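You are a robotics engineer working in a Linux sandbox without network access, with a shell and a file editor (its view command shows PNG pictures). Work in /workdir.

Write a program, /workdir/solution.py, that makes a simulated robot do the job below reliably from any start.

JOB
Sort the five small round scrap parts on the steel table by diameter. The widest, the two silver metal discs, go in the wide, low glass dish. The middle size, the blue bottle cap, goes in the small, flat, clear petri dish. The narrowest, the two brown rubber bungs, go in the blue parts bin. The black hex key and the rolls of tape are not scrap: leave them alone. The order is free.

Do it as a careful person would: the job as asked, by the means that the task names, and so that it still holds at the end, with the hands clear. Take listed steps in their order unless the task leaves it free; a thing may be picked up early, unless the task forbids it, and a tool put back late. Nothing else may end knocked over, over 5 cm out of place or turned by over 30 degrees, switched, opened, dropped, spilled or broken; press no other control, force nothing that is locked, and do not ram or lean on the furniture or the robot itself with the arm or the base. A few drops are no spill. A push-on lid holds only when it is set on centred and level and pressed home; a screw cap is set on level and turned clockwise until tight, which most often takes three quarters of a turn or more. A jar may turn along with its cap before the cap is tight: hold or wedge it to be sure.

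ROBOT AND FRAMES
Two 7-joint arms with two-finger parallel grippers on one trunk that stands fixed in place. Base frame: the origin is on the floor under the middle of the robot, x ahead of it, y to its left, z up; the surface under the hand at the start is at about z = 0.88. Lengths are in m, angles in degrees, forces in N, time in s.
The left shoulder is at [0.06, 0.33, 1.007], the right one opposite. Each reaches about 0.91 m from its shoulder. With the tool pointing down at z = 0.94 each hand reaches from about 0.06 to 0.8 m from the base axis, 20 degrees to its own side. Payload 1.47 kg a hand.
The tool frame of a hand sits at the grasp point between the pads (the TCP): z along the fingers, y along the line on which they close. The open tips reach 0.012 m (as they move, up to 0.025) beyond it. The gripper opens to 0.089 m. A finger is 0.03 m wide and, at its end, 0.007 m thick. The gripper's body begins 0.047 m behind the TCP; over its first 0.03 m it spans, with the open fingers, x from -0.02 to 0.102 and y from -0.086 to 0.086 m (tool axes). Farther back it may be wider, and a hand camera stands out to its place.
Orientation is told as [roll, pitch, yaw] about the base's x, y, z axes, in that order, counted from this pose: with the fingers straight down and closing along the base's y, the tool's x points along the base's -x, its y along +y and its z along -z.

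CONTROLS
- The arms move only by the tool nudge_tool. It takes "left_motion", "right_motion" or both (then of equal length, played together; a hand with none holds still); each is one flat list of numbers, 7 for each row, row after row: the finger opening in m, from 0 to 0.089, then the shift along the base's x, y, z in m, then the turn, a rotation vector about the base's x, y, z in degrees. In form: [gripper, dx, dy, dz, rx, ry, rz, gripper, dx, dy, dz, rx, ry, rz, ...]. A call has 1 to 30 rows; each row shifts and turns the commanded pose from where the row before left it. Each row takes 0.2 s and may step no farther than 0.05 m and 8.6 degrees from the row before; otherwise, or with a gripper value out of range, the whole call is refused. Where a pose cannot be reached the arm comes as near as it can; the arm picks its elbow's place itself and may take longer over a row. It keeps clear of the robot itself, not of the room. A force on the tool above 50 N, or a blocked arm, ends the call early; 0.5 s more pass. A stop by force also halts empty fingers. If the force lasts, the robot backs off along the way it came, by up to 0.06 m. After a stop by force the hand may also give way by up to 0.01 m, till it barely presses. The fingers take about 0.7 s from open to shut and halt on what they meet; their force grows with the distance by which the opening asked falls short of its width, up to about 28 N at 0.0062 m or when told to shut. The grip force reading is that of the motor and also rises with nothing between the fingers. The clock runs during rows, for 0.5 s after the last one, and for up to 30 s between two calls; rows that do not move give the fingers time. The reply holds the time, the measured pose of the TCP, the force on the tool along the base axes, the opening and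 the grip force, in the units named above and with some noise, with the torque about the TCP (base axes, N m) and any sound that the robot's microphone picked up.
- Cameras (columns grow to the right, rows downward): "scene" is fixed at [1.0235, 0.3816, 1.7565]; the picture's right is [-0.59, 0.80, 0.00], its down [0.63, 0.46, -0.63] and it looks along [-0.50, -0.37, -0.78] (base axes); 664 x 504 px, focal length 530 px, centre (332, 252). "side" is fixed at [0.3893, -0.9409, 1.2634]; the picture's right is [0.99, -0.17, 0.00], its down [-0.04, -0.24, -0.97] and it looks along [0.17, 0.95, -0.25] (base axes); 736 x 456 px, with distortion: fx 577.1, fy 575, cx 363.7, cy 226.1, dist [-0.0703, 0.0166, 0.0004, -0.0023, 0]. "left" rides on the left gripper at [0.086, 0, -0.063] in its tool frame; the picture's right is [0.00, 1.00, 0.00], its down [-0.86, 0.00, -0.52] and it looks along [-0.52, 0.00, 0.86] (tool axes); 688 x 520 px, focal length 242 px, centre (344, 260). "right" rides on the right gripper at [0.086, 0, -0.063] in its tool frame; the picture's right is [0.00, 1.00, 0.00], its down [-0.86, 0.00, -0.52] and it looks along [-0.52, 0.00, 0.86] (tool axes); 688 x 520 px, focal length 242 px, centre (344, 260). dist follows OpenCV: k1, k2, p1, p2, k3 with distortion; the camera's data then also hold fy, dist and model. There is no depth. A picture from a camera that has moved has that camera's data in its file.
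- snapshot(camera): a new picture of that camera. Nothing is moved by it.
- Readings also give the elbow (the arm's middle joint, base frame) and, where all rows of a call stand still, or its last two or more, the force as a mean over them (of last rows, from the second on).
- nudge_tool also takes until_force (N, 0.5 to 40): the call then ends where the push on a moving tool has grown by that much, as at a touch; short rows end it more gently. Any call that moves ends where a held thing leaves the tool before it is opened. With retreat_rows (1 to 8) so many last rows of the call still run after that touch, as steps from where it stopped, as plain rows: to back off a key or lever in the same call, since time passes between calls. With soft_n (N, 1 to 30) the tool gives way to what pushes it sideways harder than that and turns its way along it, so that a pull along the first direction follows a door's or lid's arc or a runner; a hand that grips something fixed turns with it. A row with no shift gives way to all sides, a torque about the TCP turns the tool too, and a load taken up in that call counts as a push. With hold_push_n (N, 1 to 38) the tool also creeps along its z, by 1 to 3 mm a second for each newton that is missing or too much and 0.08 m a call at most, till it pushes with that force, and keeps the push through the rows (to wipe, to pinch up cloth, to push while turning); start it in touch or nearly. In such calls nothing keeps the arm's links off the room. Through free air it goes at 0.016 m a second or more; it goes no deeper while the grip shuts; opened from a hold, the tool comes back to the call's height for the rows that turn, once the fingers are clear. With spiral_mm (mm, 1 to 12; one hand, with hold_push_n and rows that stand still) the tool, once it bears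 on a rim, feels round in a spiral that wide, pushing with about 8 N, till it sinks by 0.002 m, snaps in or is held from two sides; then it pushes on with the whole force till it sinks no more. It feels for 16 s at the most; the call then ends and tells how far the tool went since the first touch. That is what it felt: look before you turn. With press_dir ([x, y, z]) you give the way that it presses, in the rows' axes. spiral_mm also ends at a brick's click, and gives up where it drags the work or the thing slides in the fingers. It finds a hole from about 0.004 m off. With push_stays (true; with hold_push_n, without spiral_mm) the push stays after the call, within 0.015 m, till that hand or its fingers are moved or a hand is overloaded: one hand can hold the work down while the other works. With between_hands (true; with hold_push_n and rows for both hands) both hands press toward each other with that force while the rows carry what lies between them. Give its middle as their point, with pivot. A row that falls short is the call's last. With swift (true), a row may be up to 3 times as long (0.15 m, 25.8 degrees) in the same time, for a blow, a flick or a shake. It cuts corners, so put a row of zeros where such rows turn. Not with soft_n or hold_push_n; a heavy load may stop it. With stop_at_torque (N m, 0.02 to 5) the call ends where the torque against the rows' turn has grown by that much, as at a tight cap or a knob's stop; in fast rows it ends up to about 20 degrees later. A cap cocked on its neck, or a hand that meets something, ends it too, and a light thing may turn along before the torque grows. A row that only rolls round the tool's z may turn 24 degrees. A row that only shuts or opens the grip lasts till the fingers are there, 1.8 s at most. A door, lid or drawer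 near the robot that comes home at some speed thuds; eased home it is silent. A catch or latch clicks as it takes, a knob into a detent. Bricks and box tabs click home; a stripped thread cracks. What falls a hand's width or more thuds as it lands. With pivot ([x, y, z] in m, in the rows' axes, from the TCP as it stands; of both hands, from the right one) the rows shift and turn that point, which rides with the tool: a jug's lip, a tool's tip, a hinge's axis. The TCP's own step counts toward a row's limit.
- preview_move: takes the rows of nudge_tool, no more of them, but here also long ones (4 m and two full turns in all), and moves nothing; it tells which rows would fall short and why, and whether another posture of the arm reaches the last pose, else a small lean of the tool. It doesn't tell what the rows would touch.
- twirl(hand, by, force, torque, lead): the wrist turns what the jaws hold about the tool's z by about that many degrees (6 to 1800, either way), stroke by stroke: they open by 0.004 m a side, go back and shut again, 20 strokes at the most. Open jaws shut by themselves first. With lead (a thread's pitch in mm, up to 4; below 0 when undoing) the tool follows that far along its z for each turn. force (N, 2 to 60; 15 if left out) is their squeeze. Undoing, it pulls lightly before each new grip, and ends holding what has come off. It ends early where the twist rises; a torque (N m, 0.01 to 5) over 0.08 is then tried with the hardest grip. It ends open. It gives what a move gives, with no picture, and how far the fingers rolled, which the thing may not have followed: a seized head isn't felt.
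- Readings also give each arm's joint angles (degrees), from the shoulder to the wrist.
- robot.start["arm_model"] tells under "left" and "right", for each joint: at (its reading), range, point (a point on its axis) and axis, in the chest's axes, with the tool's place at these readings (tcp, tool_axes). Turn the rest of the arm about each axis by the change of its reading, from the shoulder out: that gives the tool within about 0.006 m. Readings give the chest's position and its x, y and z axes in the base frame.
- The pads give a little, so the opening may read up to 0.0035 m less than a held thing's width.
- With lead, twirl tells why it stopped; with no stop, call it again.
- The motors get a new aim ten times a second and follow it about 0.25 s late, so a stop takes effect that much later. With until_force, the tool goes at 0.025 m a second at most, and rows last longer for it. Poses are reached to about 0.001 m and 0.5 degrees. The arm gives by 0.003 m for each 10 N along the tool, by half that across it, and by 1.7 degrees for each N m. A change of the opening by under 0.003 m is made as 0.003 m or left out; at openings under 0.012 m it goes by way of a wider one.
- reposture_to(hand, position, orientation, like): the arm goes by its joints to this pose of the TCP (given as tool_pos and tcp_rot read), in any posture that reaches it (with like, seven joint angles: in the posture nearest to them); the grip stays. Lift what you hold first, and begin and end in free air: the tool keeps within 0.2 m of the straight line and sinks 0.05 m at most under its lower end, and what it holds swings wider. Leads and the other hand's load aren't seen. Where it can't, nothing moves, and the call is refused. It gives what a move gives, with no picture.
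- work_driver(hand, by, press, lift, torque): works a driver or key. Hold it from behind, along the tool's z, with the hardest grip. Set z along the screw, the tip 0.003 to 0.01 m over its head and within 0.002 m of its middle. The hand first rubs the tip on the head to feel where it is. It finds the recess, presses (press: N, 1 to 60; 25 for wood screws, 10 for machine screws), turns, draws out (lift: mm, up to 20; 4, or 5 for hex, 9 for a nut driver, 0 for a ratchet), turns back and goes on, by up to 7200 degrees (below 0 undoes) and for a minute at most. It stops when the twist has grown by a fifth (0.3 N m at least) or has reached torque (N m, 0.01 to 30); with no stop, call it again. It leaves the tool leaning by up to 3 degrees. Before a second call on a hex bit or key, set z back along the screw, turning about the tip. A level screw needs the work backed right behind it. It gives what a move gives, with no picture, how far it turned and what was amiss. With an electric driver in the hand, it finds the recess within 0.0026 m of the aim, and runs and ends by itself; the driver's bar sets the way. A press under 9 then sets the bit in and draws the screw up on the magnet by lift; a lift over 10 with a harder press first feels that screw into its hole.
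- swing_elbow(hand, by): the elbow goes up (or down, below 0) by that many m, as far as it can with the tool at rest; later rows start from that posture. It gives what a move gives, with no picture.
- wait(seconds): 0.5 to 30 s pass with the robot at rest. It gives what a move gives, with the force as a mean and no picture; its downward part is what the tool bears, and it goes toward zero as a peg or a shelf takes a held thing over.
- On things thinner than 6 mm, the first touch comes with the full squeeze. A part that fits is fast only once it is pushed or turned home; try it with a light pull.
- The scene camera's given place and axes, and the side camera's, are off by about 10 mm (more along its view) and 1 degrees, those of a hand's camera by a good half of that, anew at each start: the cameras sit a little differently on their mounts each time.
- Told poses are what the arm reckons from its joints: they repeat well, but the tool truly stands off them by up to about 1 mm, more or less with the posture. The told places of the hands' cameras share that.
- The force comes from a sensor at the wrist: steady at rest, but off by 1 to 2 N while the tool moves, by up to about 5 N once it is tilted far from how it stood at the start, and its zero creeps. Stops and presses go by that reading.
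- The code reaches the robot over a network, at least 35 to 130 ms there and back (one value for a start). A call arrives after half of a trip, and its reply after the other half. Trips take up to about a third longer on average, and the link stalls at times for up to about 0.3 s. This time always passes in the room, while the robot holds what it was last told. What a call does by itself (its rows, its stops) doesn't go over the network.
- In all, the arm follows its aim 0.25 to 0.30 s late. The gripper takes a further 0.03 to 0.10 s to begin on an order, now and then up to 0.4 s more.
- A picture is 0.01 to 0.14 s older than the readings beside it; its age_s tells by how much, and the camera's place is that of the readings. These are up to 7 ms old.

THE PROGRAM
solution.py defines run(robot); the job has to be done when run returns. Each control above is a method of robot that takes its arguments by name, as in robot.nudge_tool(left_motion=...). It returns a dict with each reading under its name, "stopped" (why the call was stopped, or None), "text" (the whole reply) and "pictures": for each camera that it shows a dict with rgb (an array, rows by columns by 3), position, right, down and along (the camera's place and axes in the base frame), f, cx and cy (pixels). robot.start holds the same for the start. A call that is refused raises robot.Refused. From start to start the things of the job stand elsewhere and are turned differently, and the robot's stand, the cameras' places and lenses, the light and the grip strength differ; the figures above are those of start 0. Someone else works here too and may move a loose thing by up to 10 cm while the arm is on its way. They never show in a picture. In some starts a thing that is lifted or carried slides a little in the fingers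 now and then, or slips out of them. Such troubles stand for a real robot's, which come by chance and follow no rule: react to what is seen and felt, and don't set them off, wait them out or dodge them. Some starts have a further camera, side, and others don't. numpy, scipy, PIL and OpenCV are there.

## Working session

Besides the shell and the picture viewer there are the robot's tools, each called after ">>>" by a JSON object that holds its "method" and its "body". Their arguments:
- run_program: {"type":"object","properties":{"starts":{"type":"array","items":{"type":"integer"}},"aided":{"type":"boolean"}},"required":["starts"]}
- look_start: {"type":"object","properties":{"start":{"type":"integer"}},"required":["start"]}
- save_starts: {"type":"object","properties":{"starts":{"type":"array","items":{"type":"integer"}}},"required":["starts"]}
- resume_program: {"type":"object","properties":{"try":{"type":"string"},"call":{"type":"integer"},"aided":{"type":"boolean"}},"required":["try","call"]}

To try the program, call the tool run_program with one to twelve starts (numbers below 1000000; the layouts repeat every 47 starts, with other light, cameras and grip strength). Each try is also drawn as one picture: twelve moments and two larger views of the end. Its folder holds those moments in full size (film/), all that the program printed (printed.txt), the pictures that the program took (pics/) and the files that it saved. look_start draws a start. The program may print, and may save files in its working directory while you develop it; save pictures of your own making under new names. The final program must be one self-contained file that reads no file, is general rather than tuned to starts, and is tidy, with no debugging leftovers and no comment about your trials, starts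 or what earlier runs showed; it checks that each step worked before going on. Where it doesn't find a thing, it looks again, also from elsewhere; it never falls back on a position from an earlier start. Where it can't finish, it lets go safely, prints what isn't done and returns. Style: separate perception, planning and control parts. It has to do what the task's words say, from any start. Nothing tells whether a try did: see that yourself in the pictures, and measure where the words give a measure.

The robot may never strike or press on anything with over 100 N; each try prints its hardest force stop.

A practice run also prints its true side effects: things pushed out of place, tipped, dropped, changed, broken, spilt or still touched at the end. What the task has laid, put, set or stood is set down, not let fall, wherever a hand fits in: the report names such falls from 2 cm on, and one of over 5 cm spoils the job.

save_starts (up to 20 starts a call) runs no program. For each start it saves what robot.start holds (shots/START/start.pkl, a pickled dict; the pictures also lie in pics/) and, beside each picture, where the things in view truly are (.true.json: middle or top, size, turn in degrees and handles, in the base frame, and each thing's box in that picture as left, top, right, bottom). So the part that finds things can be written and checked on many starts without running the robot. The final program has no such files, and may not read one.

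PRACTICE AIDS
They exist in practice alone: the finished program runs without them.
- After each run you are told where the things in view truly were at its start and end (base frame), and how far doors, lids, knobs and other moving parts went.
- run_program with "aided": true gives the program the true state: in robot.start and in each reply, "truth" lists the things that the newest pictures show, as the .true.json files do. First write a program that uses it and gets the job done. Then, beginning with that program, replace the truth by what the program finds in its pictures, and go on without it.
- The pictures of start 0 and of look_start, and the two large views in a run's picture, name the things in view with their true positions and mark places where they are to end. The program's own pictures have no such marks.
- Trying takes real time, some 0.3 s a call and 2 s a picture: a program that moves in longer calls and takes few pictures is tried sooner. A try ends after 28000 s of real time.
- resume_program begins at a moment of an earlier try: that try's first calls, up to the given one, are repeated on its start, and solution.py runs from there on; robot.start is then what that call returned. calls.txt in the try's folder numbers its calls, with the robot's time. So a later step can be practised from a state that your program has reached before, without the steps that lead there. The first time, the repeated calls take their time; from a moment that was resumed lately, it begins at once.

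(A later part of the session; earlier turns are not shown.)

```bash
cd /workdir/dev && cat src/20_planning.py
```

```text
# ======================================================================================
# Planning
# ======================================================================================
#
# A tool pose is (x, y, z, roll, pitch, lean). Roll turns the camera's side away from the line
# from the shoulder, pitch tips the fingers toward the camera's side, lean tips them sideways.

X, Y, Z, ROLL, PITCH, LEAN = range(6)
FINGERS_DOWN = np.diag([1.0, -1.0, -1.0])
WRIST_BACK, WRIST_OFFSET = 0.247, 0.076   # from the TCP to the wrist's centre
WRIST_REACH = 0.6445                      # from the shoulder to there, with the elbow still bent
MIN_ELBOW = 34 * DEG
JOINT_MARGIN = 8 * DEG
MAX_ROLL = 155 * DEG

TOUCH_MARGIN, TOUCH_COMFORT = 0.003, 0.014    # hand to things, on a slow approach
LINK_MARGIN, LINK_COMFORT = 0.008, 0.035      # arm to things
TRAVEL_MARGIN, TRAVEL_COMFORT = 0.012, 0.030  # hand to things, on the way
SWING_MARGIN = 0.03                           # hand to things, while the elbow swings
LAST_STRETCH = 0.015                          # every approach ends with this much straight down
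BLOCKED = 100.0                               # costs from here on mean "can't be done"


def tightness(clearance, margin, comfort):
    """Cost of a clearance: none when it is comfortable, BLOCKED when it is under the margin."""
    short = np.maximum(comfort - clearance, 0) / (comfort - margin)
    return np.where(short > 1, BLOCKED + 10 * short, 3 * short ** 2)


class Arm:
    """Kinematics and body of one arm. Joint angles and poses come in batches."""

    def __init__(self, start, side):
        model, chest = start["arm_model"][side], np.array(start["chest axes"]).T
        origin = np.array(start["chest position"])
        self.side, self.mirror = side, 1 if side == "left" else -1
        self.limits = np.radians(model["range"])
        self.points = np.array(model["point"]) @ chest.T + origin
        self.axes = np.array(model["axis"]) @ chest.T
        self.axes /= np.linalg.norm(self.axes, axis=1, keepdims=True)
        turn, shift = (frame[0] for frame in self.frames(-np.radians([model["at"]])))
        self.points = np.einsum("jab,jb->ja", turn, self.points) + shift
        self.axes = np.einsum("jab,jb->ja", turn, self.axes)
        self.tcp = turn[6] @ (chest @ model["tcp"] + origin) + shift[6]
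        self.tcp_axes = Rotation.from_matrix(turn[6] @ chest @ np.array(model["tool_axes"]).T).as_matrix()
        self.shoulder = self.points[0]
        links = [(joint, *sphere) for joint, a, b, radius in LINKS for sphere in chain(a, b, radius, 0.035)]
        self.link_joints = np.array([link[0] for link in links])
        self.link_spheres = np.array([link[1:] for link in links]) * [1, self.mirror, 1, 1] + [*self.shoulder, 0]

    def frames(self, q):
        """Rotation and shift of everything beyond each joint."""
        turns, shifts = np.empty((len(q), 7, 3, 3)), np.empty((len(q), 7, 3))
        turn, shift = np.eye(3), np.zeros(3)
        for j, (axis, point) in enumerate(zip(self.axes, self.points)):
            cross, angle = np.cross(np.eye(3), axis), q[:, j, None, None]
            step = np.eye(3) + np.sin(angle) * cross + (1 - np.cos(angle)) * (cross @ cross)
            shift = shift + (turn @ (point - step @ point)[..., None])[..., 0]
            turn = turn @ step
            turns[:, j], shifts[:, j] = turn, shift
        return turns, shifts

    def tool(self, q):
        """TCP, tool axes and Jacobian."""
        turns, shifts = self.frames(q)
        position = turns[:, 6] @ self.tcp + shifts[:, 6]
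        axes = np.einsum("njab,jb->nja", turns, self.axes)
        points = np.einsum("njab,jb->nja", turns, self.points) + shifts
        jacobian = np.concatenate([np.cross(axes, position[:, None] - points), axes], 2).transpose(0, 2, 1)
        return position, turns[:, 6] @ self.tcp_axes, jacobian

    def links(self, q):
        """The links as spheres."""
        turns, shifts = (frame[:, self.link_joints] for frame in self.frames(q))
        centres = np.einsum("nsab,sb->nsa", turns, self.link_spheres[:, :3]) + shifts
        return np.concatenate([centres, np.broadcast_to(self.link_spheres[:, 3:], centres.shape[:2] + (1,))], 2)

    def elbow(self, q):
        turns, shifts = self.frames(q)
        return turns[:, 3] @ self.points[3] + shifts[:, 3]

    def bearing(self, position):
        return np.arctan2(position[..., Y] - self.shoulder[Y], position[..., X] - self.shoulder[X])

    def rotation(self, pose):
        angles = np.stack([self.bearing(pose) + pose[..., ROLL], -pose[..., PITCH], pose[..., LEAN]], -1)
        matrices = Rotation.from_euler("ZYX", angles.reshape(-1, 3)).as_matrix() @ FINGERS_DOWN
        return matrices.reshape(pose.shape[:-1] + (3, 3))

    def pose(self, position, rotation, q):
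        yaw, pitch, lean = Rotation.from_matrix(rotation @ FINGERS_DOWN).as_euler("ZYX")
        last_joint = self.mirror * q[6]
        return np.array([*position, last_joint + wrap(yaw - self.bearing(position) - last_joint), -pitch, lean])

    def stretch(self, pose):
        """The least distance from the shoulder at which the wrist can hold these poses."""
        along = self.rotation(pose)[..., 2]
        offset = self.shoulder - pose[..., :3] + WRIST_BACK * along
        axial = np.sum(offset * along, -1)
        return np.hypot(axial, np.linalg.norm(offset - axial[..., None] * along, axis=-1) - WRIST_OFFSET)

    def pulled_in(self, pose):
        """The pose, drawn toward the shoulder until it is in easy reach."""
        pose = pose.copy()
        inward = (self.shoulder - pose[:3])[:2] / np.linalg.norm((self.shoulder - pose[:3])[:2])
        for _ in range(4):
            wrist = pose[:3] - WRIST_BACK * self.rotation(pose)[:, 2]
            room = (self.shoulder - wrist)[:2] @ inward - 0.2
            pose[:2] += inward * max(min(1.1 * (self.stretch(pose) - WRIST_REACH + 0.015), room), 0)
        return pose

    def solve(self, q, pose, rounds):
        """Joint angles for poses by the least joint motion from q, and how far they miss."""
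        rotation = self.rotation(pose)
        for remaining in range(rounds, -1, -1):
            position, axes, jacobian = self.tool(q)
            turn = Rotation.from_matrix(rotation @ axes.transpose(0, 2, 1)).as_rotvec()
            error = np.concatenate([pose[..., :3] - position, turn], 1)
            if remaining:
                gram = jacobian @ jacobian.transpose(0, 2, 1) + 2e-5 * np.eye(6)
                step = (jacobian.transpose(0, 2, 1) @ np.linalg.solve(gram, error[..., None]))[..., 0]
                q = q + step * np.minimum(1, 0.3 / (np.abs(step).max(1, keepdims=True) + 1e-9))
                q[:, 3] = np.maximum(q[:, 3], MIN_ELBOW - 5 * DEG)
        return q, np.linalg.norm(error, axis=1)

    def follow(self, q, paths):
        """The postures the arm takes by itself along paths of poses, and where it can't follow."""
        postures, failed = [], []
        for poses in paths.transpose(1, 0, 2):
            q, miss = self.solve(q, poses, 3)
            postures.append(q)
            failed.append((miss > 0.003) | self.strained(q))
        return np.stack(postures, 1), np.stack(failed, 1)

    def swings(self, q, pose, direction):
        """The postures, step by step, as the elbow swings round with the tool at rest, and where it can't."""
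        postures, failed = [], []
        heading = np.linalg.svd(self.tool(q)[2])[2][:, -1] * direction[:, None]
        for _ in range(12):
            free = np.linalg.svd(self.tool(q)[2])[2][:, -1]
            heading = free * np.sign(np.sum(free * heading, axis=1, keepdims=True))
            q, miss = self.solve(q + 0.32 * heading, pose, 2)
            postures.append(q)
            failed.append((miss > 0.003) | self.strained(q))
        return np.stack(postures, 1), np.stack(failed, 1)

    def strained(self, q):
        room = np.minimum(q - self.limits[:, 0], self.limits[:, 1] - q).min(1)
        return (room < JOINT_MARGIN) | (q[:, 3] < MIN_ELBOW)

    def postures(self, pose, swivel):
        """Postures for poses, with the elbow swung out of the upright plane by about `swivel`."""
        bend = np.arccos(np.clip(self.stretch(pose) / 0.649, 0, 1))
        q = np.stack([-self.mirror * self.bearing(pose), 1.2 - bend, swivel, 0.4 + 2 * bend, -swivel,
                      np.full(len(pose), 1.0), self.mirror * pose[:, ROLL]], 1)
        return self.solve(q, pose, 18)[0]


class Room:
    """The space taken to be clear of furniture: over the job, where the arms began, and in between."""
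    NORMALS = rotation_z(np.arange(0, 2 * np.pi, 12 * DEG))[:, :2, X]

    def __init__(self, first_body, shoulders, area):
        self.table_limits = np.max(area @ self.NORMALS.T, axis=0)
        self.limits = np.vstack([first_body[:, :2] @ self.NORMALS.T + first_body[:, 3:],
                                 shoulders[:, :2] @ self.NORMALS.T + 0.105, self.table_limits + 0.14]).max(0)

    def trespass_cost(self, spheres):
        """Cost of each set of spheres sticking out into the unknown."""
        excess = np.max(spheres[..., :2] @ self.NORMALS.T + spheres[..., 3:] - self.limits, axis=(-1, -2))
        return 35 * np.maximum(excess, 0)

    def fall_cost(self, points):
        """Cost per metre of carrying a part at these points: high up, or where there may be no table under it."""
        beyond = np.max(points[..., :2] @ self.NORMALS.T - self.table_limits, axis=-1)
        return 25 * (points[..., Z] - TABLE) + 100 * np.maximum(beyond, 0)


@dataclass
class Obstacles:
    """What one arm has to keep clear of. `bumps` holds its links as they stood whenever it ran into something."""
    things: list
    clutter: Clutter
    room: Room
    robot_spheres: np.ndarray
    bumps: list

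    def __post_init__(self):
        self.robot = cKDTree(self.robot_spheres[:, :3])
        self.robot_radii = np.append(self.robot_spheres[:, 3], 0.0)

    def without(self, *things):
        return replace(self, things=[thing for thing in self.things if thing not in things])

    def clearance(self, spheres, table=True):
        """The least gap between any obstacle and each set of spheres."""
        points, radii = spheres[..., :3].reshape(-1, 3), spheres[..., 3].ravel()
        distance = self.clutter.distance(points)
        if table:
            distance = np.minimum(distance, points[:, Z] - TABLE)
        for thing in self.things:
            near = np.flatnonzero(points[:, Z] - radii < thing.floor + height_of(thing.kind) + 0.06)
            near = near[np.abs(points[near, :2] - thing.xy).max(1) - radii[near] < radius_of(thing.kind) + 0.05]
            distance[near] = np.minimum(distance[near], thing.distance(points[near]))
        large = np.flatnonzero(radii > 0.02)
        gap, index = self.robot.query(points[large], distance_upper_bound=0.2)
        distance[large] = np.minimum(distance[large], gap - self.robot_radii[index] - 0.02)
        return (distance - radii).reshape(spheres.shape[:-1]).min(-1)


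@dataclass
class Load:
    """A part as it sits in the fingers, in the tool frame."""
    kind: str
    centre: np.ndarray
    axis: np.ndarray
    width: float
    pitch: float

    def spheres(self):
        across = np.linalg.svd(self.axis[None])[2][1:]
        spheres = []
        for radius, height in RINGS[self.kind][::2 if self.kind == "disc" else 1]:
            level = np.clip(height, 0.004, height_of(self.kind) - 0.004) - height_of(self.kind) / 2
            for angle in np.arange(10) * np.pi / 5:
                rim = (radius - 0.004) * (np.cos(angle) * across[0] + np.sin(angle) * across[1])
                spheres.append((*(self.centre + level * self.axis + rim), 0.005))
        return np.array(spheres)


@dataclass
class Goal:
    """A pose for the tool, the way in from the hover above it, and a posture that suits both."""
    final: np.ndarray
    hover: np.ndarray
    gap: float
    cost: float
    drop: float = 0.0
    posture: np.ndarray = None   # at the hover
    entry_cost: float = 0.0      # the share of the cost that is due to the way in

    def approach(self):
        """The corners of the way from the hover to the final pose."""
        above = self.final + min(LAST_STRETCH, self.hover[Z] - self.final[Z]) * np.eye(6)[Z]
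        return np.array([self.hover, above, self.final])

    def shifted(self, xy):
        shift = np.array([*xy, 0, 0, 0, 0])
        return replace(self, final=self.final + shift, hover=self.hover + shift)


@dataclass
class Route:
    """Poses to pass through on the way to a goal's hover, perhaps with a swing of the elbow between."""
    goal: Goal
    cost: float
    before: np.ndarray
    swing: np.ndarray = ()   # postures for the last pose of `before`
    after: np.ndarray = ()


def path_progress(corners):
    """Distance along a path of poses, with turns counted by how far they move the hand."""
    steps = np.linalg.norm(np.diff(corners, axis=0) * [1, 1, 1, 0.12, 0.2, 0.2], axis=1)
    return np.concatenate([[0], np.cumsum(steps + 1e-9)])


def resample(corners, count):
    progress = path_progress(corners)
    return np.stack([np.interp(np.linspace(0, progress[-1], count), progress, c) for c in corners.T], 1)


# How each upright part is taken: its width there, and the heights of the fingertips and of the grip.
GRIPS = {"disc": (0.024, 0.0085, 0.016), "cap": (0.047, 0.012, 0.019), "bung": (0.033, 0.011, 0.018)}
RELEASE = {"disc": 0.016, "cap": 0.008, "bung": 0.012}   # how much wider the fingers open to let go
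SET_TILT = {"disc": 20 * DEG, "cap": 4 * DEG, "bung": 70 * DEG}   # how far a part may lean as it is set down
PITCHES = (-35 * DEG, 64 * DEG)
# Where the bin can be held: a wall's middle, its direction, and the usable length to either side.
BIN_HOLDS = np.array([(0.073, 0, np.pi / 2, 0.088), (-0.073, 0, np.pi / 2, 0.088), (0, 0.112, 0, 0.042)])
BIN_HOLD_GAP = 0.040


@dataclass
class Planner:
    """Finds goals and routes for one arm among the present obstacles."""
    arm: Arm
    obstacles: Obstacles
    pose: np.ndarray
    posture: np.ndarray
    loaded: bool
    seed: int

    def __post_init__(self):
        self.random = np.random.default_rng(self.seed)

    def without(self, *things):
        return replace(self, obstacles=self.obstacles.without(*things))

    def supposing(self, thing, moved):
        """The planner as it will be once a thing has been moved."""
        things = [moved if other is thing else other for other in self.obstacles.things]
        return replace(self, obstacles=replace(self.obstacles, things=things))

    # ---- clearances

    def hand_clearance(self, poses, spheres, table=True):
        return self.obstacles.clearance(carry_spheres(spheres, poses[..., :3], self.arm.rotation(poses)), table)

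    def link_checks(self, postures):
        """The arm's clearance from the obstacles, from past bumps and from itself, and the cost of its trespass."""
        q = postures.reshape(-1, 7)
        links, upper = self.arm.links(q), self.arm.link_joints == 1
< truncated lines 315-504 >
...vered], axis=0))

        low, high = area.min(0), area.max(0)
        return self.places(load, (low + high) / 2, (high - low) / 2, TABLE, 0.07, total_cost,
                           min(SET_TILT[load.kind], 6 * DEG))

    def standing_goals(self, poses, costs, spheres):
        """Goals for staying at one of these poses in free air."""
        costs = costs + tightness(self.hand_clearance(poses, spheres), 0.03, 0.06)
        costs += tightness(WRIST_REACH - self.arm.stretch(poses), 0, 0.03)
        order = np.argsort(costs + np.minimum(self.link_cost(self.arm.postures(poses, np.zeros(len(poses)))), 5))
        goals = [Goal(poses[i], poses[i], OPEN, costs[i]) for i in order[:16] if costs[i] < BLOCKED]
        return self.with_postures(goals, spheres)

    def rests(self, toward, spheres):
        """Goals for waiting high up, best on the arm's own side, with the camera on the table."""
        bearing = self.arm.mirror * np.clip(self.arm.mirror * self.arm.bearing(toward), -5 * DEG, 100 * DEG)
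        options = np.array(list(itertools.product((0.39, 0.33, 0.45), (0, -0.3, 0.3, -0.6, 0.6), (0.47, 0.53, 0.41),
                                                  np.radians([50, 35, 20]), (1.0, 0.4))))
        reach, turn, height, pitch, facing = options.T
        roll = facing * np.clip(wrap(self.arm.bearing(toward) - bearing - turn), -0.7, 0.7)
        poses = np.column_stack([self.arm.shoulder[X] + reach * np.cos(bearing + turn),
                                 self.arm.shoulder[Y] + reach * np.sin(bearing + turn), TABLE + height,
                                 roll, pitch, np.zeros(len(roll))])
        return self.standing_goals(poses, np.abs(options - options[0]) @ [5, 2, 6, 1.5, 0.3], spheres)

    def views(self, xy, spheres):
        """Goals for looking closely at a place on the table, as steeply as the arm can."""
        options = itertools.product((0.17, 0.24, 0.32), np.radians([0, -60, 60, -130, 130]), np.radians([10, 30, 50]))
        distance, roll, pitch = np.array(list(options)).T
        poses = np.column_stack([np.tile([*xy, TABLE], (len(roll), 1)), roll, pitch, np.zeros(len(roll))])
        bearing = self.arm.bearing(poses)
        poses[:, :3] -= distance[:, None] * self.arm.rotation(poses)[..., 2]
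        poses[:, ROLL] += wrap(bearing - self.arm.bearing(poses))
        return self.standing_goals(poses, 4 * distance + 2 * pitch + 0.2 * np.abs(roll - self.pose[ROLL]), spheres)

    # ---- sliding the bin, where it stands too far off for a hand to get down into it

    def slide_cost(self, box, xy, yaw, margin=0.001):
        """Cost of the things in the way of sliding the bin to each of these places."""
        corners = np.array([(-1, -1), (1, -1), (1, 1), (-1, 1), (-1, -1)]) * BIN_HALF
        outline = np.array([sphere for a, b in zip(corners, corners[1:])
                            for sphere in chain((*a, 0.004), (*b, 0.004), 0.0, 0.02)[1:]])
        shares = np.linspace(0, 1, 9)
        places = box.xy + (xy - box.xy)[:, None] * shares[:, None]
        places = np.concatenate([places, np.full((*places.shape[:2], 1), TABLE)], -1)
        turns = rotation_z((box.yaw + np.outer(wrap(yaw - box.yaw), shares)).ravel()).reshape(len(xy), -1, 3, 3)
        others = self.obstacles.without(box, *box.contents(self.obstacles.things))
        clearance = others.clearance(carry_spheres(outline, places, turns)[..., None, :], table=False)
        clearance[clearance >= clearance[:, :1] - 0.001] = 1.0
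        return tightness(clearance.min((1, 2)), margin, 0.035)

    def bin_places(self, box, settings, cost, margin, spacing):
        """The best few of the (x, y, yaw) settings to which the bin has a free way."""
        keep = np.concatenate([np.argsort(cost)[:1000], np.argsort(cost)[1000:9000:8]])
        settings, cost = settings[keep], cost[keep] + self.slide_cost(box, settings[keep, :2], settings[keep, 2], margin)
        order = self.varied(np.argsort(cost), np.column_stack([settings * [1, 1, 0.12], cost]), spacing, 6)
        return [replace(box, xy=settings[i, :2], yaw=settings[i, 2]) for i in order if cost[i] < BLOCKED]

    def bin_places_in_reach(self, box, shoulders, parts):
        """Places where an arm can get down into the bin and that leave room round the parts, the best first."""
        changes = self.random.uniform(-1, 1, (30000, 3)) * (0.17, 0.17, 50 * DEG)
        settings = changes + [*box.xy, box.yaw]
        offset = settings[:, None, :2] - shoulders[:, :2]
        crosswise = np.cos(np.arctan2(offset[..., Y], offset[..., X]) - settings[:, 2:]) ** 2
        too_far = (np.linalg.norm(offset, axis=-1) + 0.1 * crosswise).min(1) - 0.79
        cost = 70 * np.maximum(too_far, 0) + 10 * np.linalg.norm(changes[:, :2], axis=1) + np.abs(changes[:, 2])
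        for part in parts:
            offset = np.einsum("na,nab->nb", part.xy - settings[:, :2], rotation_z(settings[:, 2])[:, :2, :2])
            cost += 30 * np.maximum(0.10 - box_distance(offset, (0, 0), BIN_HALF), 0)
        return self.bin_places(box, settings, cost, 0.012, 0.03)

    def bin_places_near(self, box, place):
        """Places for the bin at or next to the given one."""
        changes = self.random.normal(size=(1000, 3)) * (0.008, 0.008, 3 * DEG)
        changes[0] = 0
        cost = 300 * np.linalg.norm(changes * [1, 1, 0.12], axis=1)
        return self.bin_places(box, changes + [*place.xy, place.yaw], cost, 0.001, 0.008)

    def slid(self, poses, box, target, share=1.0):
        """Where poses that ride with the bin are after a share of its slide to the target."""
        turn = share * wrap(target.yaw - box.yaw)
        moved = poses.copy()
        moved[..., :2] = box.xy + share * (target.xy - box.xy) + (poses[..., :2] - box.xy) @ rotation_z(turn)[:2, :2].T
        moved[..., ROLL] += turn + wrap(self.arm.bearing(poses) - self.arm.bearing(moved))
        return moved

    def slide_path(self, goal, box, target):
        return np.array([self.slid(goal.final, box, target, share) for share in np.linspace(0, 1, 7)])

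    def bin_holds(self, box, target):
        """Goals for pinching the bin's rim so that it can be slid to the target and let go there."""
        spheres = hand_spheres(BIN_HOLD_GAP)

        def realise(settings):
            choice, along, pitch = settings[:, :3].T
            choice = np.minimum(choice.astype(int), 2 * len(BIN_HOLDS) - 1)
            x, y, direction, half = BIN_HOLDS[choice // 2].T
            local = np.stack([x + along * half * np.cos(direction), y + along * half * np.sin(direction)], 1)
            direction = direction + box.yaw + np.pi * (choice % 2)
            final = np.zeros((len(settings), 6))
            final[:, :2] = box.xy + local @ rotation_z(box.yaw)[:2, :2].T
            final[:, Z], final[:, PITCH] = TABLE + BIN_HEIGHT - 0.022, pitch
            final[:, ROLL] = wrap(direction - self.arm.bearing(final))
            final[:, :3] -= tip_reach(0.005) * self.arm.rotation(final)[..., 2]
            final[:, ROLL] = wrap(direction - self.arm.bearing(final))
            end = self.slid(final, box, target)
            cost = pitch ** 2 + 0.5 * along ** 2 + 0.5 * (choice >= 4)
            cost += tightness(WRIST_REACH - self.arm.stretch(end), 0.005, 0.03)
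            cost += BLOCKED * (np.maximum(np.abs(final[:, ROLL]), np.abs(end[:, ROLL])) > MAX_ROLL)
            return final, cost, np.zeros(len(settings))

        goals = self.search(realise, (0, -1, -50 * DEG, 0.75), (2 * len(BIN_HOLDS), 1, 70 * DEG, 1),
                            BIN_HOLD_GAP, spheres, 0.05, 3000)
        if not goals:
            return []
        paths = np.array([resample(np.vstack([goal.approach(), self.slide_path(goal, box, target),
                                              self.slid(goal.approach()[::-1], box, target)]), 30) for goal in goals])
        postures, failed = self.arm.follow(np.array([goal.posture for goal in goals]), paths)
        others = self.without(box)
        clear = (others.link_cost(postures).max(1) < 6) & (others.hand_clearance(paths, spheres).min(1) > LINK_MARGIN)
        return [goal for goal, fits in zip(goals, clear & ~failed.any(1)) if fits]

    # ---- routes

    def candidate_paths(self, hover, detours):
        """Paths from the present pose: straight, and over the top at several heights, or by random detours."""
        paths = [np.array([self.pose, hover])]
        low, top = sorted((self.pose[Z], hover[Z]))
        for level in (top, top + 0.04, top + 0.09, top + 0.16, (low + top) / 2, low + 0.06):
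            ends = [self.arm.pulled_in(np.array([*pose[:2], level, *pose[3:]])) if level > pose[Z] else pose
                    for pose in (self.pose, hover)]
            paths.append(np.array([self.pose, *ends, hover]))
        if abs(hover[ROLL] - self.pose[ROLL]) > 50 * DEG:   # rolled with the fingers down, the wrist stays over the tool
            ends = [self.pose + share * (hover - self.pose) for share in (0.25, 0.75)]
            ends = [np.array([*end[:2], top, pose[ROLL], 0, 0]) for end, pose in zip(ends, (self.pose, hover))]
            paths.append(np.array([self.pose, *map(self.arm.pulled_in, ends), hover]))
        if self.loaded and hover[Z] > self.pose[Z] + 0.02:   # a load stays low till it has to rise
            for share in (0.3, 0.45, 0.6, 0.75):
                via = self.pose + share * (hover - self.pose)
                ends = [self.arm.pulled_in(np.array([*via[:2], level, *via[3:]])) for level in (low, top)]
                paths.append(np.array([self.pose, *ends, hover]))
        if not detours:
            return paths
        detoured = []
        for index in self.random.integers(1, len(paths), detours):
            path = paths[index]
            via = path[1] + self.random.uniform(0.1, 0.9) * (path[2] - path[1])
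            via += self.random.normal(size=6) * (0.12, 0.12, 0.05, 0.2, 0.15, 0)
            detoured.append(np.insert(path, 2, self.arm.pulled_in(via), axis=0))
        return detoured

    def route(self, goals, spheres, entry_cost=None):
        """The best route to one of the goals, or None.

        `spheres` is the hand as it travels; `entry_cost` judges the way on from the hover, like approach_cost.
        """
        entry_cost = entry_cost or partial(self.approach_cost, spheres=spheres)
        best = None
        for first, detours in ((0, 0), (0, 25), (3, 0), (6, 0), (3, 25), (9, 0), (0, 80)):
            options = [(goal, path) for goal in goals[first:first + 3]
                       for path in self.candidate_paths(goal.hover, detours)]
            route = options and self.best_route(options, spheres, entry_cost)
            if route and (not best or route.cost < best.cost):
                best = route
            if best and (detours or first or best.cost < goals[0].cost + 2.5):
                break
        return best

    def best_route(self, options, spheres, entry_cost):
        """The cheapest of the (goal, path) options, with a swing of the elbow on the way if that helps."""
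        shares = np.linspace(0, 1, 40)
        paths = np.array([resample(corners, len(shares)) for _, corners in options])
        lengths = np.array([path_progress(corners)[-1] for _, corners in options])
        leaving = np.outer(lengths, shares) < 0.15

        def along(clearance, margin, comfort, now, leaving):
            """Cost at each sample. A tight spot in which the arm already stands may be left."""
            excused = leaving & (clearance > now - 0.003)
            return tightness(np.where(excused, np.maximum(clearance, margin + 0.002), clearance), margin, comfort)

        hand = self.hand_clearance(paths, spheres)
        base = along(hand, TRAVEL_MARGIN, TRAVEL_COMFORT, hand[0, 0], leaving).max(1) + 1.5 * lengths
        base += [goal.cost - goal.entry_cost + 0.05 * len(corners) for goal, corners in options]
        if self.loaded:
            falls = lengths * self.obstacles.room.fall_cost(paths).mean(1)
            base += falls - falls.min()
        index = np.argsort(base)[:20]
        index = index[base[index] < BLOCKED]
        if not len(index):
            return None
        links_now = self.link_checks(self.posture[None])[0][0]

        def arm_costs(index, postures, poses):
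            """The postures along poses, the arm's cost at each, and the cost of the last one at the goal."""
            postures, failed = self.arm.follow(postures, poses)
            clearance, trespass = self.link_checks(postures)
            cost = along(clearance, LINK_MARGIN, LINK_COMFORT, links_now, leaving[index]) + trespass
            goals = [options[i][0] for i in index]
            planned = np.array([goal.posture for goal in goals])
            strain = 10 * np.sum((self.arm.elbow(postures[:, -1]) - self.arm.elbow(planned)) ** 2, axis=1)
            entry = entry_cost(postures[:, -1], goals)[0]
            return postures, cost + BLOCKED * (failed & ~leaving[index]), entry + strain

        postures, way_cost, end_cost = arm_costs(index, np.tile(self.posture, (len(index), 1)), paths[index])
        total = base[index] + way_cost.max(1) + end_cost
        route = Route(options[index[total.argmin()]][0], total.min(), options[index[total.argmin()]][1])
        so_far = np.maximum.accumulate(way_cost, axis=1)
        stops = [(k, sample) for k in range(len(index)) for sample in (0, 8, 16, 24, 32, 39)
                 if hand[index[k], sample] > SWING_MARGIN and so_far[k, sample] < BLOCKED][:12]
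        if stops and (way_cost.max(1) + end_cost)[total.argmin()] > options[0][0].entry_cost + 1.2:
            k, sample = np.repeat(np.array(stops), 2, axis=0).T
            swings, failed = self.arm.swings(postures[k, sample], paths[index[k], sample], np.tile([-1, 1], len(stops)))
            swing_cost = self.link_cost(swings, min(2 * LINK_MARGIN, links_now))
            swing_cost = np.maximum.accumulate(swing_cost + BLOCKED * failed, axis=1)
            row, step = np.nonzero((swing_cost < BLOCKED) & (np.arange(swings.shape[1]) % 2 == 1))
            k, sample = k[row], sample[row]
            if len(row):
                rest = paths[index[k][:, None], np.maximum(np.arange(len(shares)), sample[:, None])]
                _, way_cost, end_cost = arm_costs(index[k], swings[row, step], rest)
                way_cost = np.max([way_cost.max(1), so_far[k, sample], swing_cost[row, step]], axis=0)
                total = base[index[k]] + way_cost + end_cost + 0.6 + 0.03 * step
                best = total.argmin()
                if total[best] < route.cost:
                    (goal, corners), pose = options[index[k[best]]], rest[best, 0]
                    passed = path_progress(corners) < lengths[index[k[best]]] * shares[sample[best]]
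                    route = Route(goal, total[best], np.vstack([corners[passed], pose]),
                                  swings[row[best], :step[best] + 1], np.vstack([pose, corners[~passed]]))
        return route if route.cost < BLOCKED else None
```

```bash
cd /workdir/dev && sed -n 108,215p src/30_control.py
```

```text
                                orientation=orientation.tolist(), like=np.degrees(q).tolist())
            self.check_load()
            if stopped or np.abs(self.posture - q).max() > 25 * DEG:
                raise Trouble(f"the {self.side} arm didn't take its new posture")

    def follow(self, route):
        self.travel(route.before)
        if len(route.swing):
            self.swing(route.swing[1::2])
            self.travel(route.after)

    def grip(self, opening):
        if abs(opening - self.opening) > 0.002:
            self.opening = opening
            self.call(self.robot.nudge_tool, **{f"{self.side}_motion": [opening, 0, 0, 0, 0, 0, 0]})

    def check_load(self):
        if self.load and self.gap < 0.5 * min(self.load.width, GRIPS[self.load.kind][0]):
            kind, self.load = self.load.kind, None
            raise Trouble(f"the {kind} slipped out of the fingers")

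    def enter(self, goal, press=0.0):
        """Goes down from a goal's hover, feeling for a touch, and tells how far above the goal it ends."""
        hover, above, final = goal.approach()
        self.way_out = np.array([above, hover])
        near = final + 0.006 * np.eye(6)[Z] if press else final
        stopped = self.move([hover, above, near], NEAR_STEP, until_force=TOUCH_FORCE)
        if press and not stopped:
            self.move([final - press * np.eye(6)[Z]], TOUCH_STEP, until_force=TOUCH_FORCE)
        self.check_load()
        return self.pose[Z] - final[Z]

    def withdraw(self):
        """Goes back the way it entered, if it is still down there."""
        if self.way_out is not None:
            corners, self.way_out = self.way_out, None
            self.travel([corner for corner in corners if corner[Z] > self.pose[Z]], NEAR_STEP)


@dataclass
class Transfer:
    """Which hand is to carry a part, at what pitch it takes it, and how well that will go."""
    hand: Hand
    pitch: float
    cost: float
    drop: float


class Sorter:
    """Does the job part by part, with one arm at a time."""

    def __init__(self, robot):
        self.robot = robot
        readings = dict(robot.start)
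        self.hands = [Hand(robot, readings, side) for side in SIDES]
        self.shoulders = np.array([hand.arm.shoulder for hand in self.hands])
        self.first_body = self.body()
        self.cameras = list(robot.start["pictures"])
        self.world = World(robot.start["pictures"])
        self.snags = []   # the hands whose plans have failed since a part was last set down
        self.bin_draws = 0
        self.bin_origin = self.bin_left = None   # the bin before it was first slid, and after the last slide

    def body(self):
        return np.vstack([hand.body() for hand in self.hands])

    def nearest_hands(self, xy):
        return sorted(self.hands, key=lambda hand: np.linalg.norm(hand.arm.shoulder[:2] - xy))

    # ---- looking

    def look(self, cameras, pictures=None):
        """Takes pictures, and returns the things that they confirm."""
        pictures = pictures or {name: self.robot.snapshot(camera=name)["pictures"][name] for name in cameras}
        return self.world.observe(pictures, self.body(), [hand.load.kind for hand in self.hands if hand.load])

    def look_closely(self, xy, *hands):
        """Brings a hand's camera over a place, and returns the things that it confirms."""
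        for hand in hands or [hand for hand in self.hands if hand.load] or self.nearest_hands(xy):
            self.make_room(hand)
            planner = self.planner(hand)
            route = planner.route(planner.views(xy, hand.spheres()), hand.spheres())
            if route:
                hand.follow(route)
                return self.look([hand.side])
        return []

    def search(self, kinds):
        """Looks for missing things of these kinds, with all cameras and then closely, place by place."""
        if self.world.missing(kinds):
            self.look(self.cameras)
        for xy in self.world.places_to_search(kinds):
            if not self.world.missing(kinds):
                break
            self.look_closely(xy)

    def verify(self, thing, *hands):
        """Makes sure of a thing by a close look."""
        if thing not in self.look_closely(thing.xy, *hands):
            self.world.dismiss(thing)
            raise Trouble(f"the {thing.kind} isn't where it was")
        return True

    def find(self, kind):
        self.search([kind])
        if self.world.missing([kind]):
            raise Trouble(f"the {kind} can't be seen")
        return self.world.of_kind(kind)[0]
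```

```bash
cd /workdir/dev && sed -n 310,510p src/20_planning.py
```

```text
    def link_checks(self, postures):
        """The arm's clearance from the obstacles, from past bumps and from itself, and the cost of its trespass."""
        q = postures.reshape(-1, 7)
        links, upper = self.arm.links(q), self.arm.link_joints == 1
        hand = carry_spheres(np.array([(0, 0, 0, 0.05), (0, 0, -0.08, 0.08), (0.09, 0, -0.08, 0.02),
                                       (0, 0, -0.17, 0.05), (0, 0, -0.26, 0.05)]), *self.arm.tool(q)[:2])
        gaps = np.linalg.norm(hand[:, :, None, :3] - links[:, None, upper, :3], axis=-1)
        own = (gaps - hand[:, :, None, 3] - links[:, None, upper, 3]).min((1, 2))
        bumps = [np.linalg.norm(links - bump, axis=-1).max(1) - 0.05 for bump in self.obstacles.bumps]
        clearance = np.min([self.obstacles.clearance(links[:, ~upper]), own, *bumps], axis=0)
        trespass = self.obstacles.room.trespass_cost(np.concatenate([links[:, ~upper], hand], 1))
        return clearance.reshape(postures.shape[:-1]), trespass.reshape(postures.shape[:-1])

    def link_cost(self, postures, margin=LINK_MARGIN):
        clearance, trespass = self.link_checks(postures)
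        return tightness(clearance, margin, LINK_COMFORT) + trespass

    def approach_cost(self, postures, goals, spheres, backward=False):
        """Cost of the way between hovers and final poses from these postures, and the postures at its end."""
        paths = np.array([resample(goal.approach(), 14)[::-1 if backward else 1] for goal in goals])
        postures, failed = self.arm.follow(postures, paths)
        cost = self.link_cost(postures).max(1)
        cost += tightness(self.hand_clearance(paths, spheres, table=False).min(1), TOUCH_MARGIN, TOUCH_COMFORT)
        return cost + BLOCKED * failed.any(1), postures[:, -1]

    # ---- goals

    def search(self, realise, low, high, gap, spheres, rise, count, spreads=(0.08, 0.03)):
        """The best goals over a box of settings, by sampling and sampling again round the best.

        `realise` turns settings into final poses, costs and drops. The last setting slants the
        way in from the vertical (0) to the tool's axis (1).
        """
        low, high = np.array(low), np.array(high)
        settings = np.clip(self.random.uniform(low - 0.05 * (high - low), high, (count, len(low))), low, high)
        for spread in (*spreads, 0):
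            final, cost, drop = realise(settings)
            cost = cost + tightness(WRIST_REACH - self.arm.stretch(final), 0, 0.02) / 2
            cost += 0.1 * np.abs(final[:, ROLL] - self.pose[ROLL]) + 0.1 * final[:, ROLL] ** 2
            keep = np.argsort(cost)[:count // 3]
            touch = tightness(self.hand_clearance(final[keep], spheres, False), TOUCH_MARGIN, TOUCH_COMFORT)
            keep = keep[np.argsort(cost[keep] + touch)[:160]]
            hover, way_cost = self.hovers(final[keep], settings[keep, -1], drop[keep], spheres, rise)
            total = cost[keep] + way_cost
            order = self.varied(np.argsort(total), (settings[keep] - low) / (high - low + 1e-9), max(1.5 * spread, 0.03))
            best = keep[order]
            if spread:
                noise = self.random.normal(size=(40, len(best), len(low))) * spread * (high - low)
                noise[0] = 0
                settings = np.clip(settings[best] + noise, low, high).reshape(-1, len(low))
                count = len(settings)
        goals = [Goal(final[i], hover[k], gap, cost[i], drop[i]) for i, k in zip(best, order) if total[k] < BLOCKED]
        return self.with_postures(goals, spheres)

    @staticmethod
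    def varied(order, settings, spacing, count=24):
        """The first entries of `order`, leaving out those nearly alike an earlier one."""
        chosen = [order[0]]
        for index in order[1:]:
            if len(chosen) < count and np.abs(settings[index] - settings[chosen])[:, :-1].max(1).min() > spacing:
                chosen.append(index)
        return np.array(chosen)

    def hovers(self, final, slant, drop, spheres, rise):
        """The lowest free hover, at least `rise` above the floor's level, and the cost of the way down."""
        way = UP * (1 - slant[:, None]) - self.arm.rotation(final)[..., 2] * slant[:, None]
        way[:, :2] /= np.maximum(way[:, 2:], 0.4)
        heights = np.array([0, LAST_STRETCH, 0.03, 0.05, 0.07, 0.09, 0.11, 0.13, 0.15, 0.18, 0.21])
        poses = np.repeat(final[:, None], len(heights), 1)
        poses[..., :2] += way[:, None, :2] * np.maximum(heights - LAST_STRETCH, 0)[:, None]
        poses[..., Z] += heights
        poses[..., ROLL] += wrap(self.arm.bearing(final)[:, None] - self.arm.bearing(poses))
        clearance = self.hand_clearance(poses, spheres, table=False)
        free = (heights + drop[:, None] >= rise - 1e-6) & (clearance > TRAVEL_MARGIN + 0.008)
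        level, rows = free.argmax(1), np.arange(len(final))
        on_way = np.arange(len(heights)) <= level[:, None]
        cost = tightness(np.where(on_way, clearance, 1).min(1), TOUCH_MARGIN, TOUCH_COMFORT)
        cost += BLOCKED * (~free.any(1) | (self.arm.stretch(poses[rows, level]) > WRIST_REACH))
        return poses[rows, level], cost + 2 * heights[level]

    def with_postures(self, goals, spheres):
        """Those goals that the whole arm can take, each with its best posture, cheapest first."""
        if not goals:
            return []
        swivels = np.radians([0, -25, 25, -55, 55, -90, 90, -125, 125])
        many = [goal for goal in goals for _ in swivels]
        postures = self.arm.postures(np.array([goal.final for goal in many]), np.tile(swivels, len(goals)))
        cost, postures = self.approach_cost(postures, many, spheres, backward=True)
        cost = cost.reshape(len(goals), -1) + 0.3 * swivels ** 2
        postures = postures.reshape(len(goals), -1, 7)
        goals = [replace(goal, cost=goal.cost + c.min(), posture=q[c.argmin()], entry_cost=c.min())
                 for goal, c, q in zip(goals, cost, postures)]
        return sorted((goal for goal in goals if goal.cost < BLOCKED), key=lambda goal: goal.cost)

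    def grasps(self, part, pitches=PITCHES):
        """Goals for taking a part; the fingers close level and stay off its support."""
        width, tip_height, grip_height = GRIPS[part.kind]
        middle = part.centre
        if part.tilt:
            width, tip_height = 2 * radius_of(part.kind), 0.005
            if part.kind == "disc":
                middle = middle - 0.007 * part.axis
            grip_height = max(middle[Z] - part.floor, 0.015)
        lying = 0 < part.tilt < np.pi
        bearing = self.arm.bearing(middle)

        def realise(settings):
            roll, pitch = settings[:, 0], settings[:, 1] * (np.abs(settings[:, 1]) > 4 * DEG)
            sine, cosine = np.sin(np.abs(pitch)) + 1e-9, np.cos(pitch)
            # The part's axis is to halve the pad's level chord at the height of the grip.
            rise = min(grip_height - tip_height, 0.009)
            chord = (-rise * sine / cosine + np.minimum(rise * cosine / sine, 2 * FINGER_HALF_WIDTH / cosine
                                                        - rise * sine / cosine)) / 2
            ahead = np.where(pitch < 0, -1, 1) * (FINGER_HALF_WIDTH * cosine - tip_reach(width) * sine - chord)
            final = np.zeros((len(settings), 6))
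            final[:, :2] = middle[:2] + ahead[:, None] * np.stack([np.cos(bearing + roll), np.sin(bearing + roll)], 1)
            final[:, Z] = part.floor + tip_height + tip_reach(width) * cosine + FINGER_HALF_WIDTH * sine
            final[:, ROLL], final[:, PITCH] = roll + wrap(bearing - self.arm.bearing(final)), pitch
            cost = 2.5 * pitch ** 2 + 0.5 * np.abs(pitch) + self.table_cost(final, spheres, part.floor)
            if lying:
                cost += np.minimum(80 * np.sin(bearing + roll - part.yaw) ** 2, 12)
            return final, cost, np.zeros(len(settings))

        goals = []
        for extra, penalty in ((0.026, 0.0), (0.016, 1.0)):
            if not goals or goals[0].cost > 2.5:
                gap = min(width + extra, OPEN)
                spheres = hand_spheres(gap)
                low, high = (-MAX_ROLL, pitches[0], 0), (MAX_ROLL, pitches[1], 1)
                found = self.search(realise, low, high, gap, spheres, 0.07, 1500)
                goals = sorted(goals + [replace(g, cost=g.cost + penalty) for g in found], key=lambda g: g.cost)
        return goals

    def table_cost(self, poses, spheres, floor):
        """Cost of the hand coming near the floor under it; the fingertips may come nearest."""
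        heights = poses[:, Z, None] + self.arm.rotation(poses)[:, 2] @ spheres[:, :3].T - spheres[:, 3] - floor
        tips = spheres[:, 3] < 0.007
        return (tightness(heights[:, ~tips].min(1), 0.005, TOUCH_COMFORT)
                + tightness(heights[:, tips].min(1), 0.002, 0.004))

    def load(self, part, goal):
        """How a part will sit in the fingers after this grasp."""
        rotation = self.arm.rotation(goal.final)
        width = 2 * radius_of(part.kind) if part.tilt else GRIPS[part.kind][0]
        return Load(part.kind, (part.centre - goal.final[:3]) @ rotation, part.axis @ rotation, width, goal.final[PITCH])

    def places(self, load, middle, half, floor, rise, spot_cost, tilt_limit, max_drop=0.0):
        """Goals for setting a load down within `half` of `middle`, on a floor at that height."""
        gap = load.width + RELEASE[load.kind]
        hand = hand_spheres(gap)
        spheres = np.vstack([hand, load.spheres()])

        def realise(settings):
            x, y, drop, roll, pitch, lean = settings[:, :6].T
            drop = np.maximum(drop, 0)
            final = np.stack([x, y, np.zeros_like(x), roll, pitch, lean], 1)
            rotation, bearing = self.arm.rotation(final), self.arm.bearing(final)
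            final[:, Z] = floor + drop + depth_below_centre(load.kind, rotation[:, 2] @ load.axis)
            final[:, :3] -= rotation @ load.centre
            final[:, ROLL] += wrap(bearing - self.arm.bearing(final))
            tilt = np.hypot(pitch - load.pitch, lean)
            cost = spot_cost(settings[:, :2]) + 2 * (drop > 0) + 250 * drop + self.table_cost(final, hand, floor)
            return final, cost + 0.5 * tilt + 2 * (tilt / tilt_limit) ** 2 + 0.5 * pitch ** 2, drop

        lean = tilt_limit * 0.7 if tilt_limit > 30 * DEG else 0.0
        low = (*(middle - half), -max_drop / 2, -MAX_ROLL, max(load.pitch - tilt_limit, -55 * DEG), -lean, 0)
        high = (*(middle + half), max_drop, MAX_ROLL, min(load.pitch + tilt_limit, 68 * DEG), lean, 1)
        if max_drop:
            return self.search(realise, low, high, gap, spheres, rise, 12000, (0.14, 0.1, 0.07, 0.05, 0.03, 0.02, 0.01))
        return self.search(realise, low, high, gap, spheres, rise, 3000)

    def places_in(self, load, container):
        """Goals for setting a load down in a container, away from its walls. The first disc leaves room beside it."""
        radius, across = radius_of(load.kind), rotation_z(self.arm.bearing(container.xy))[:2, Y]
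        first_disc = container.kind == "dish" and not container.contents(self.obstacles.things)

        def spot_cost(xy):
            crowding = first_disc * ramp(np.abs((xy - container.xy) @ across), radius + 0.007, 0.0)
            return tightness(container.inset(xy) - radius, 0.006, 0.018) + 12 * crowding

        half = 0.0 if container.kind == "petri" else radius_of(container.kind) - radius - 0.01
        return self.places(load, container.xy, half, TABLE + FLOOR,
                           max(height_of(container.kind) + 0.02, 0.07), spot_cost, SET_TILT[load.kind],
                           0.09 if container.kind == "bin" else 0.0)

    def spots(self, load, area, spot_cost):
        """Goals for setting a load down on free table among the points of `area`."""
        hull = Delaunay(area, qhull_options="QJ")

        def total_cost(xy):
            probes = np.column_stack([xy, np.full(len(xy), TABLE + 0.005), np.full(len(xy), radius_of(load.kind))])
            covered = [thing.inset(xy) > -0.01 for thing in self.obstacles.things if thing.kind in WALL]
            return (tightness(self.obstacles.clearance(probes[:, None], table=False), 0.015, 0.07) + spot_cost(xy)
                    + BLOCKED * np.any([hull.find_simplex(xy) < 0, *covered], axis=0))

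        low, high = area.min(0), area.max(0)
        return self.places(load, (low + high) / 2, (high - low) / 2, TABLE, 0.07, total_cost,
                           min(SET_TILT[load.kind], 6 * DEG))

    def standing_goals(self, poses, costs, spheres):
```

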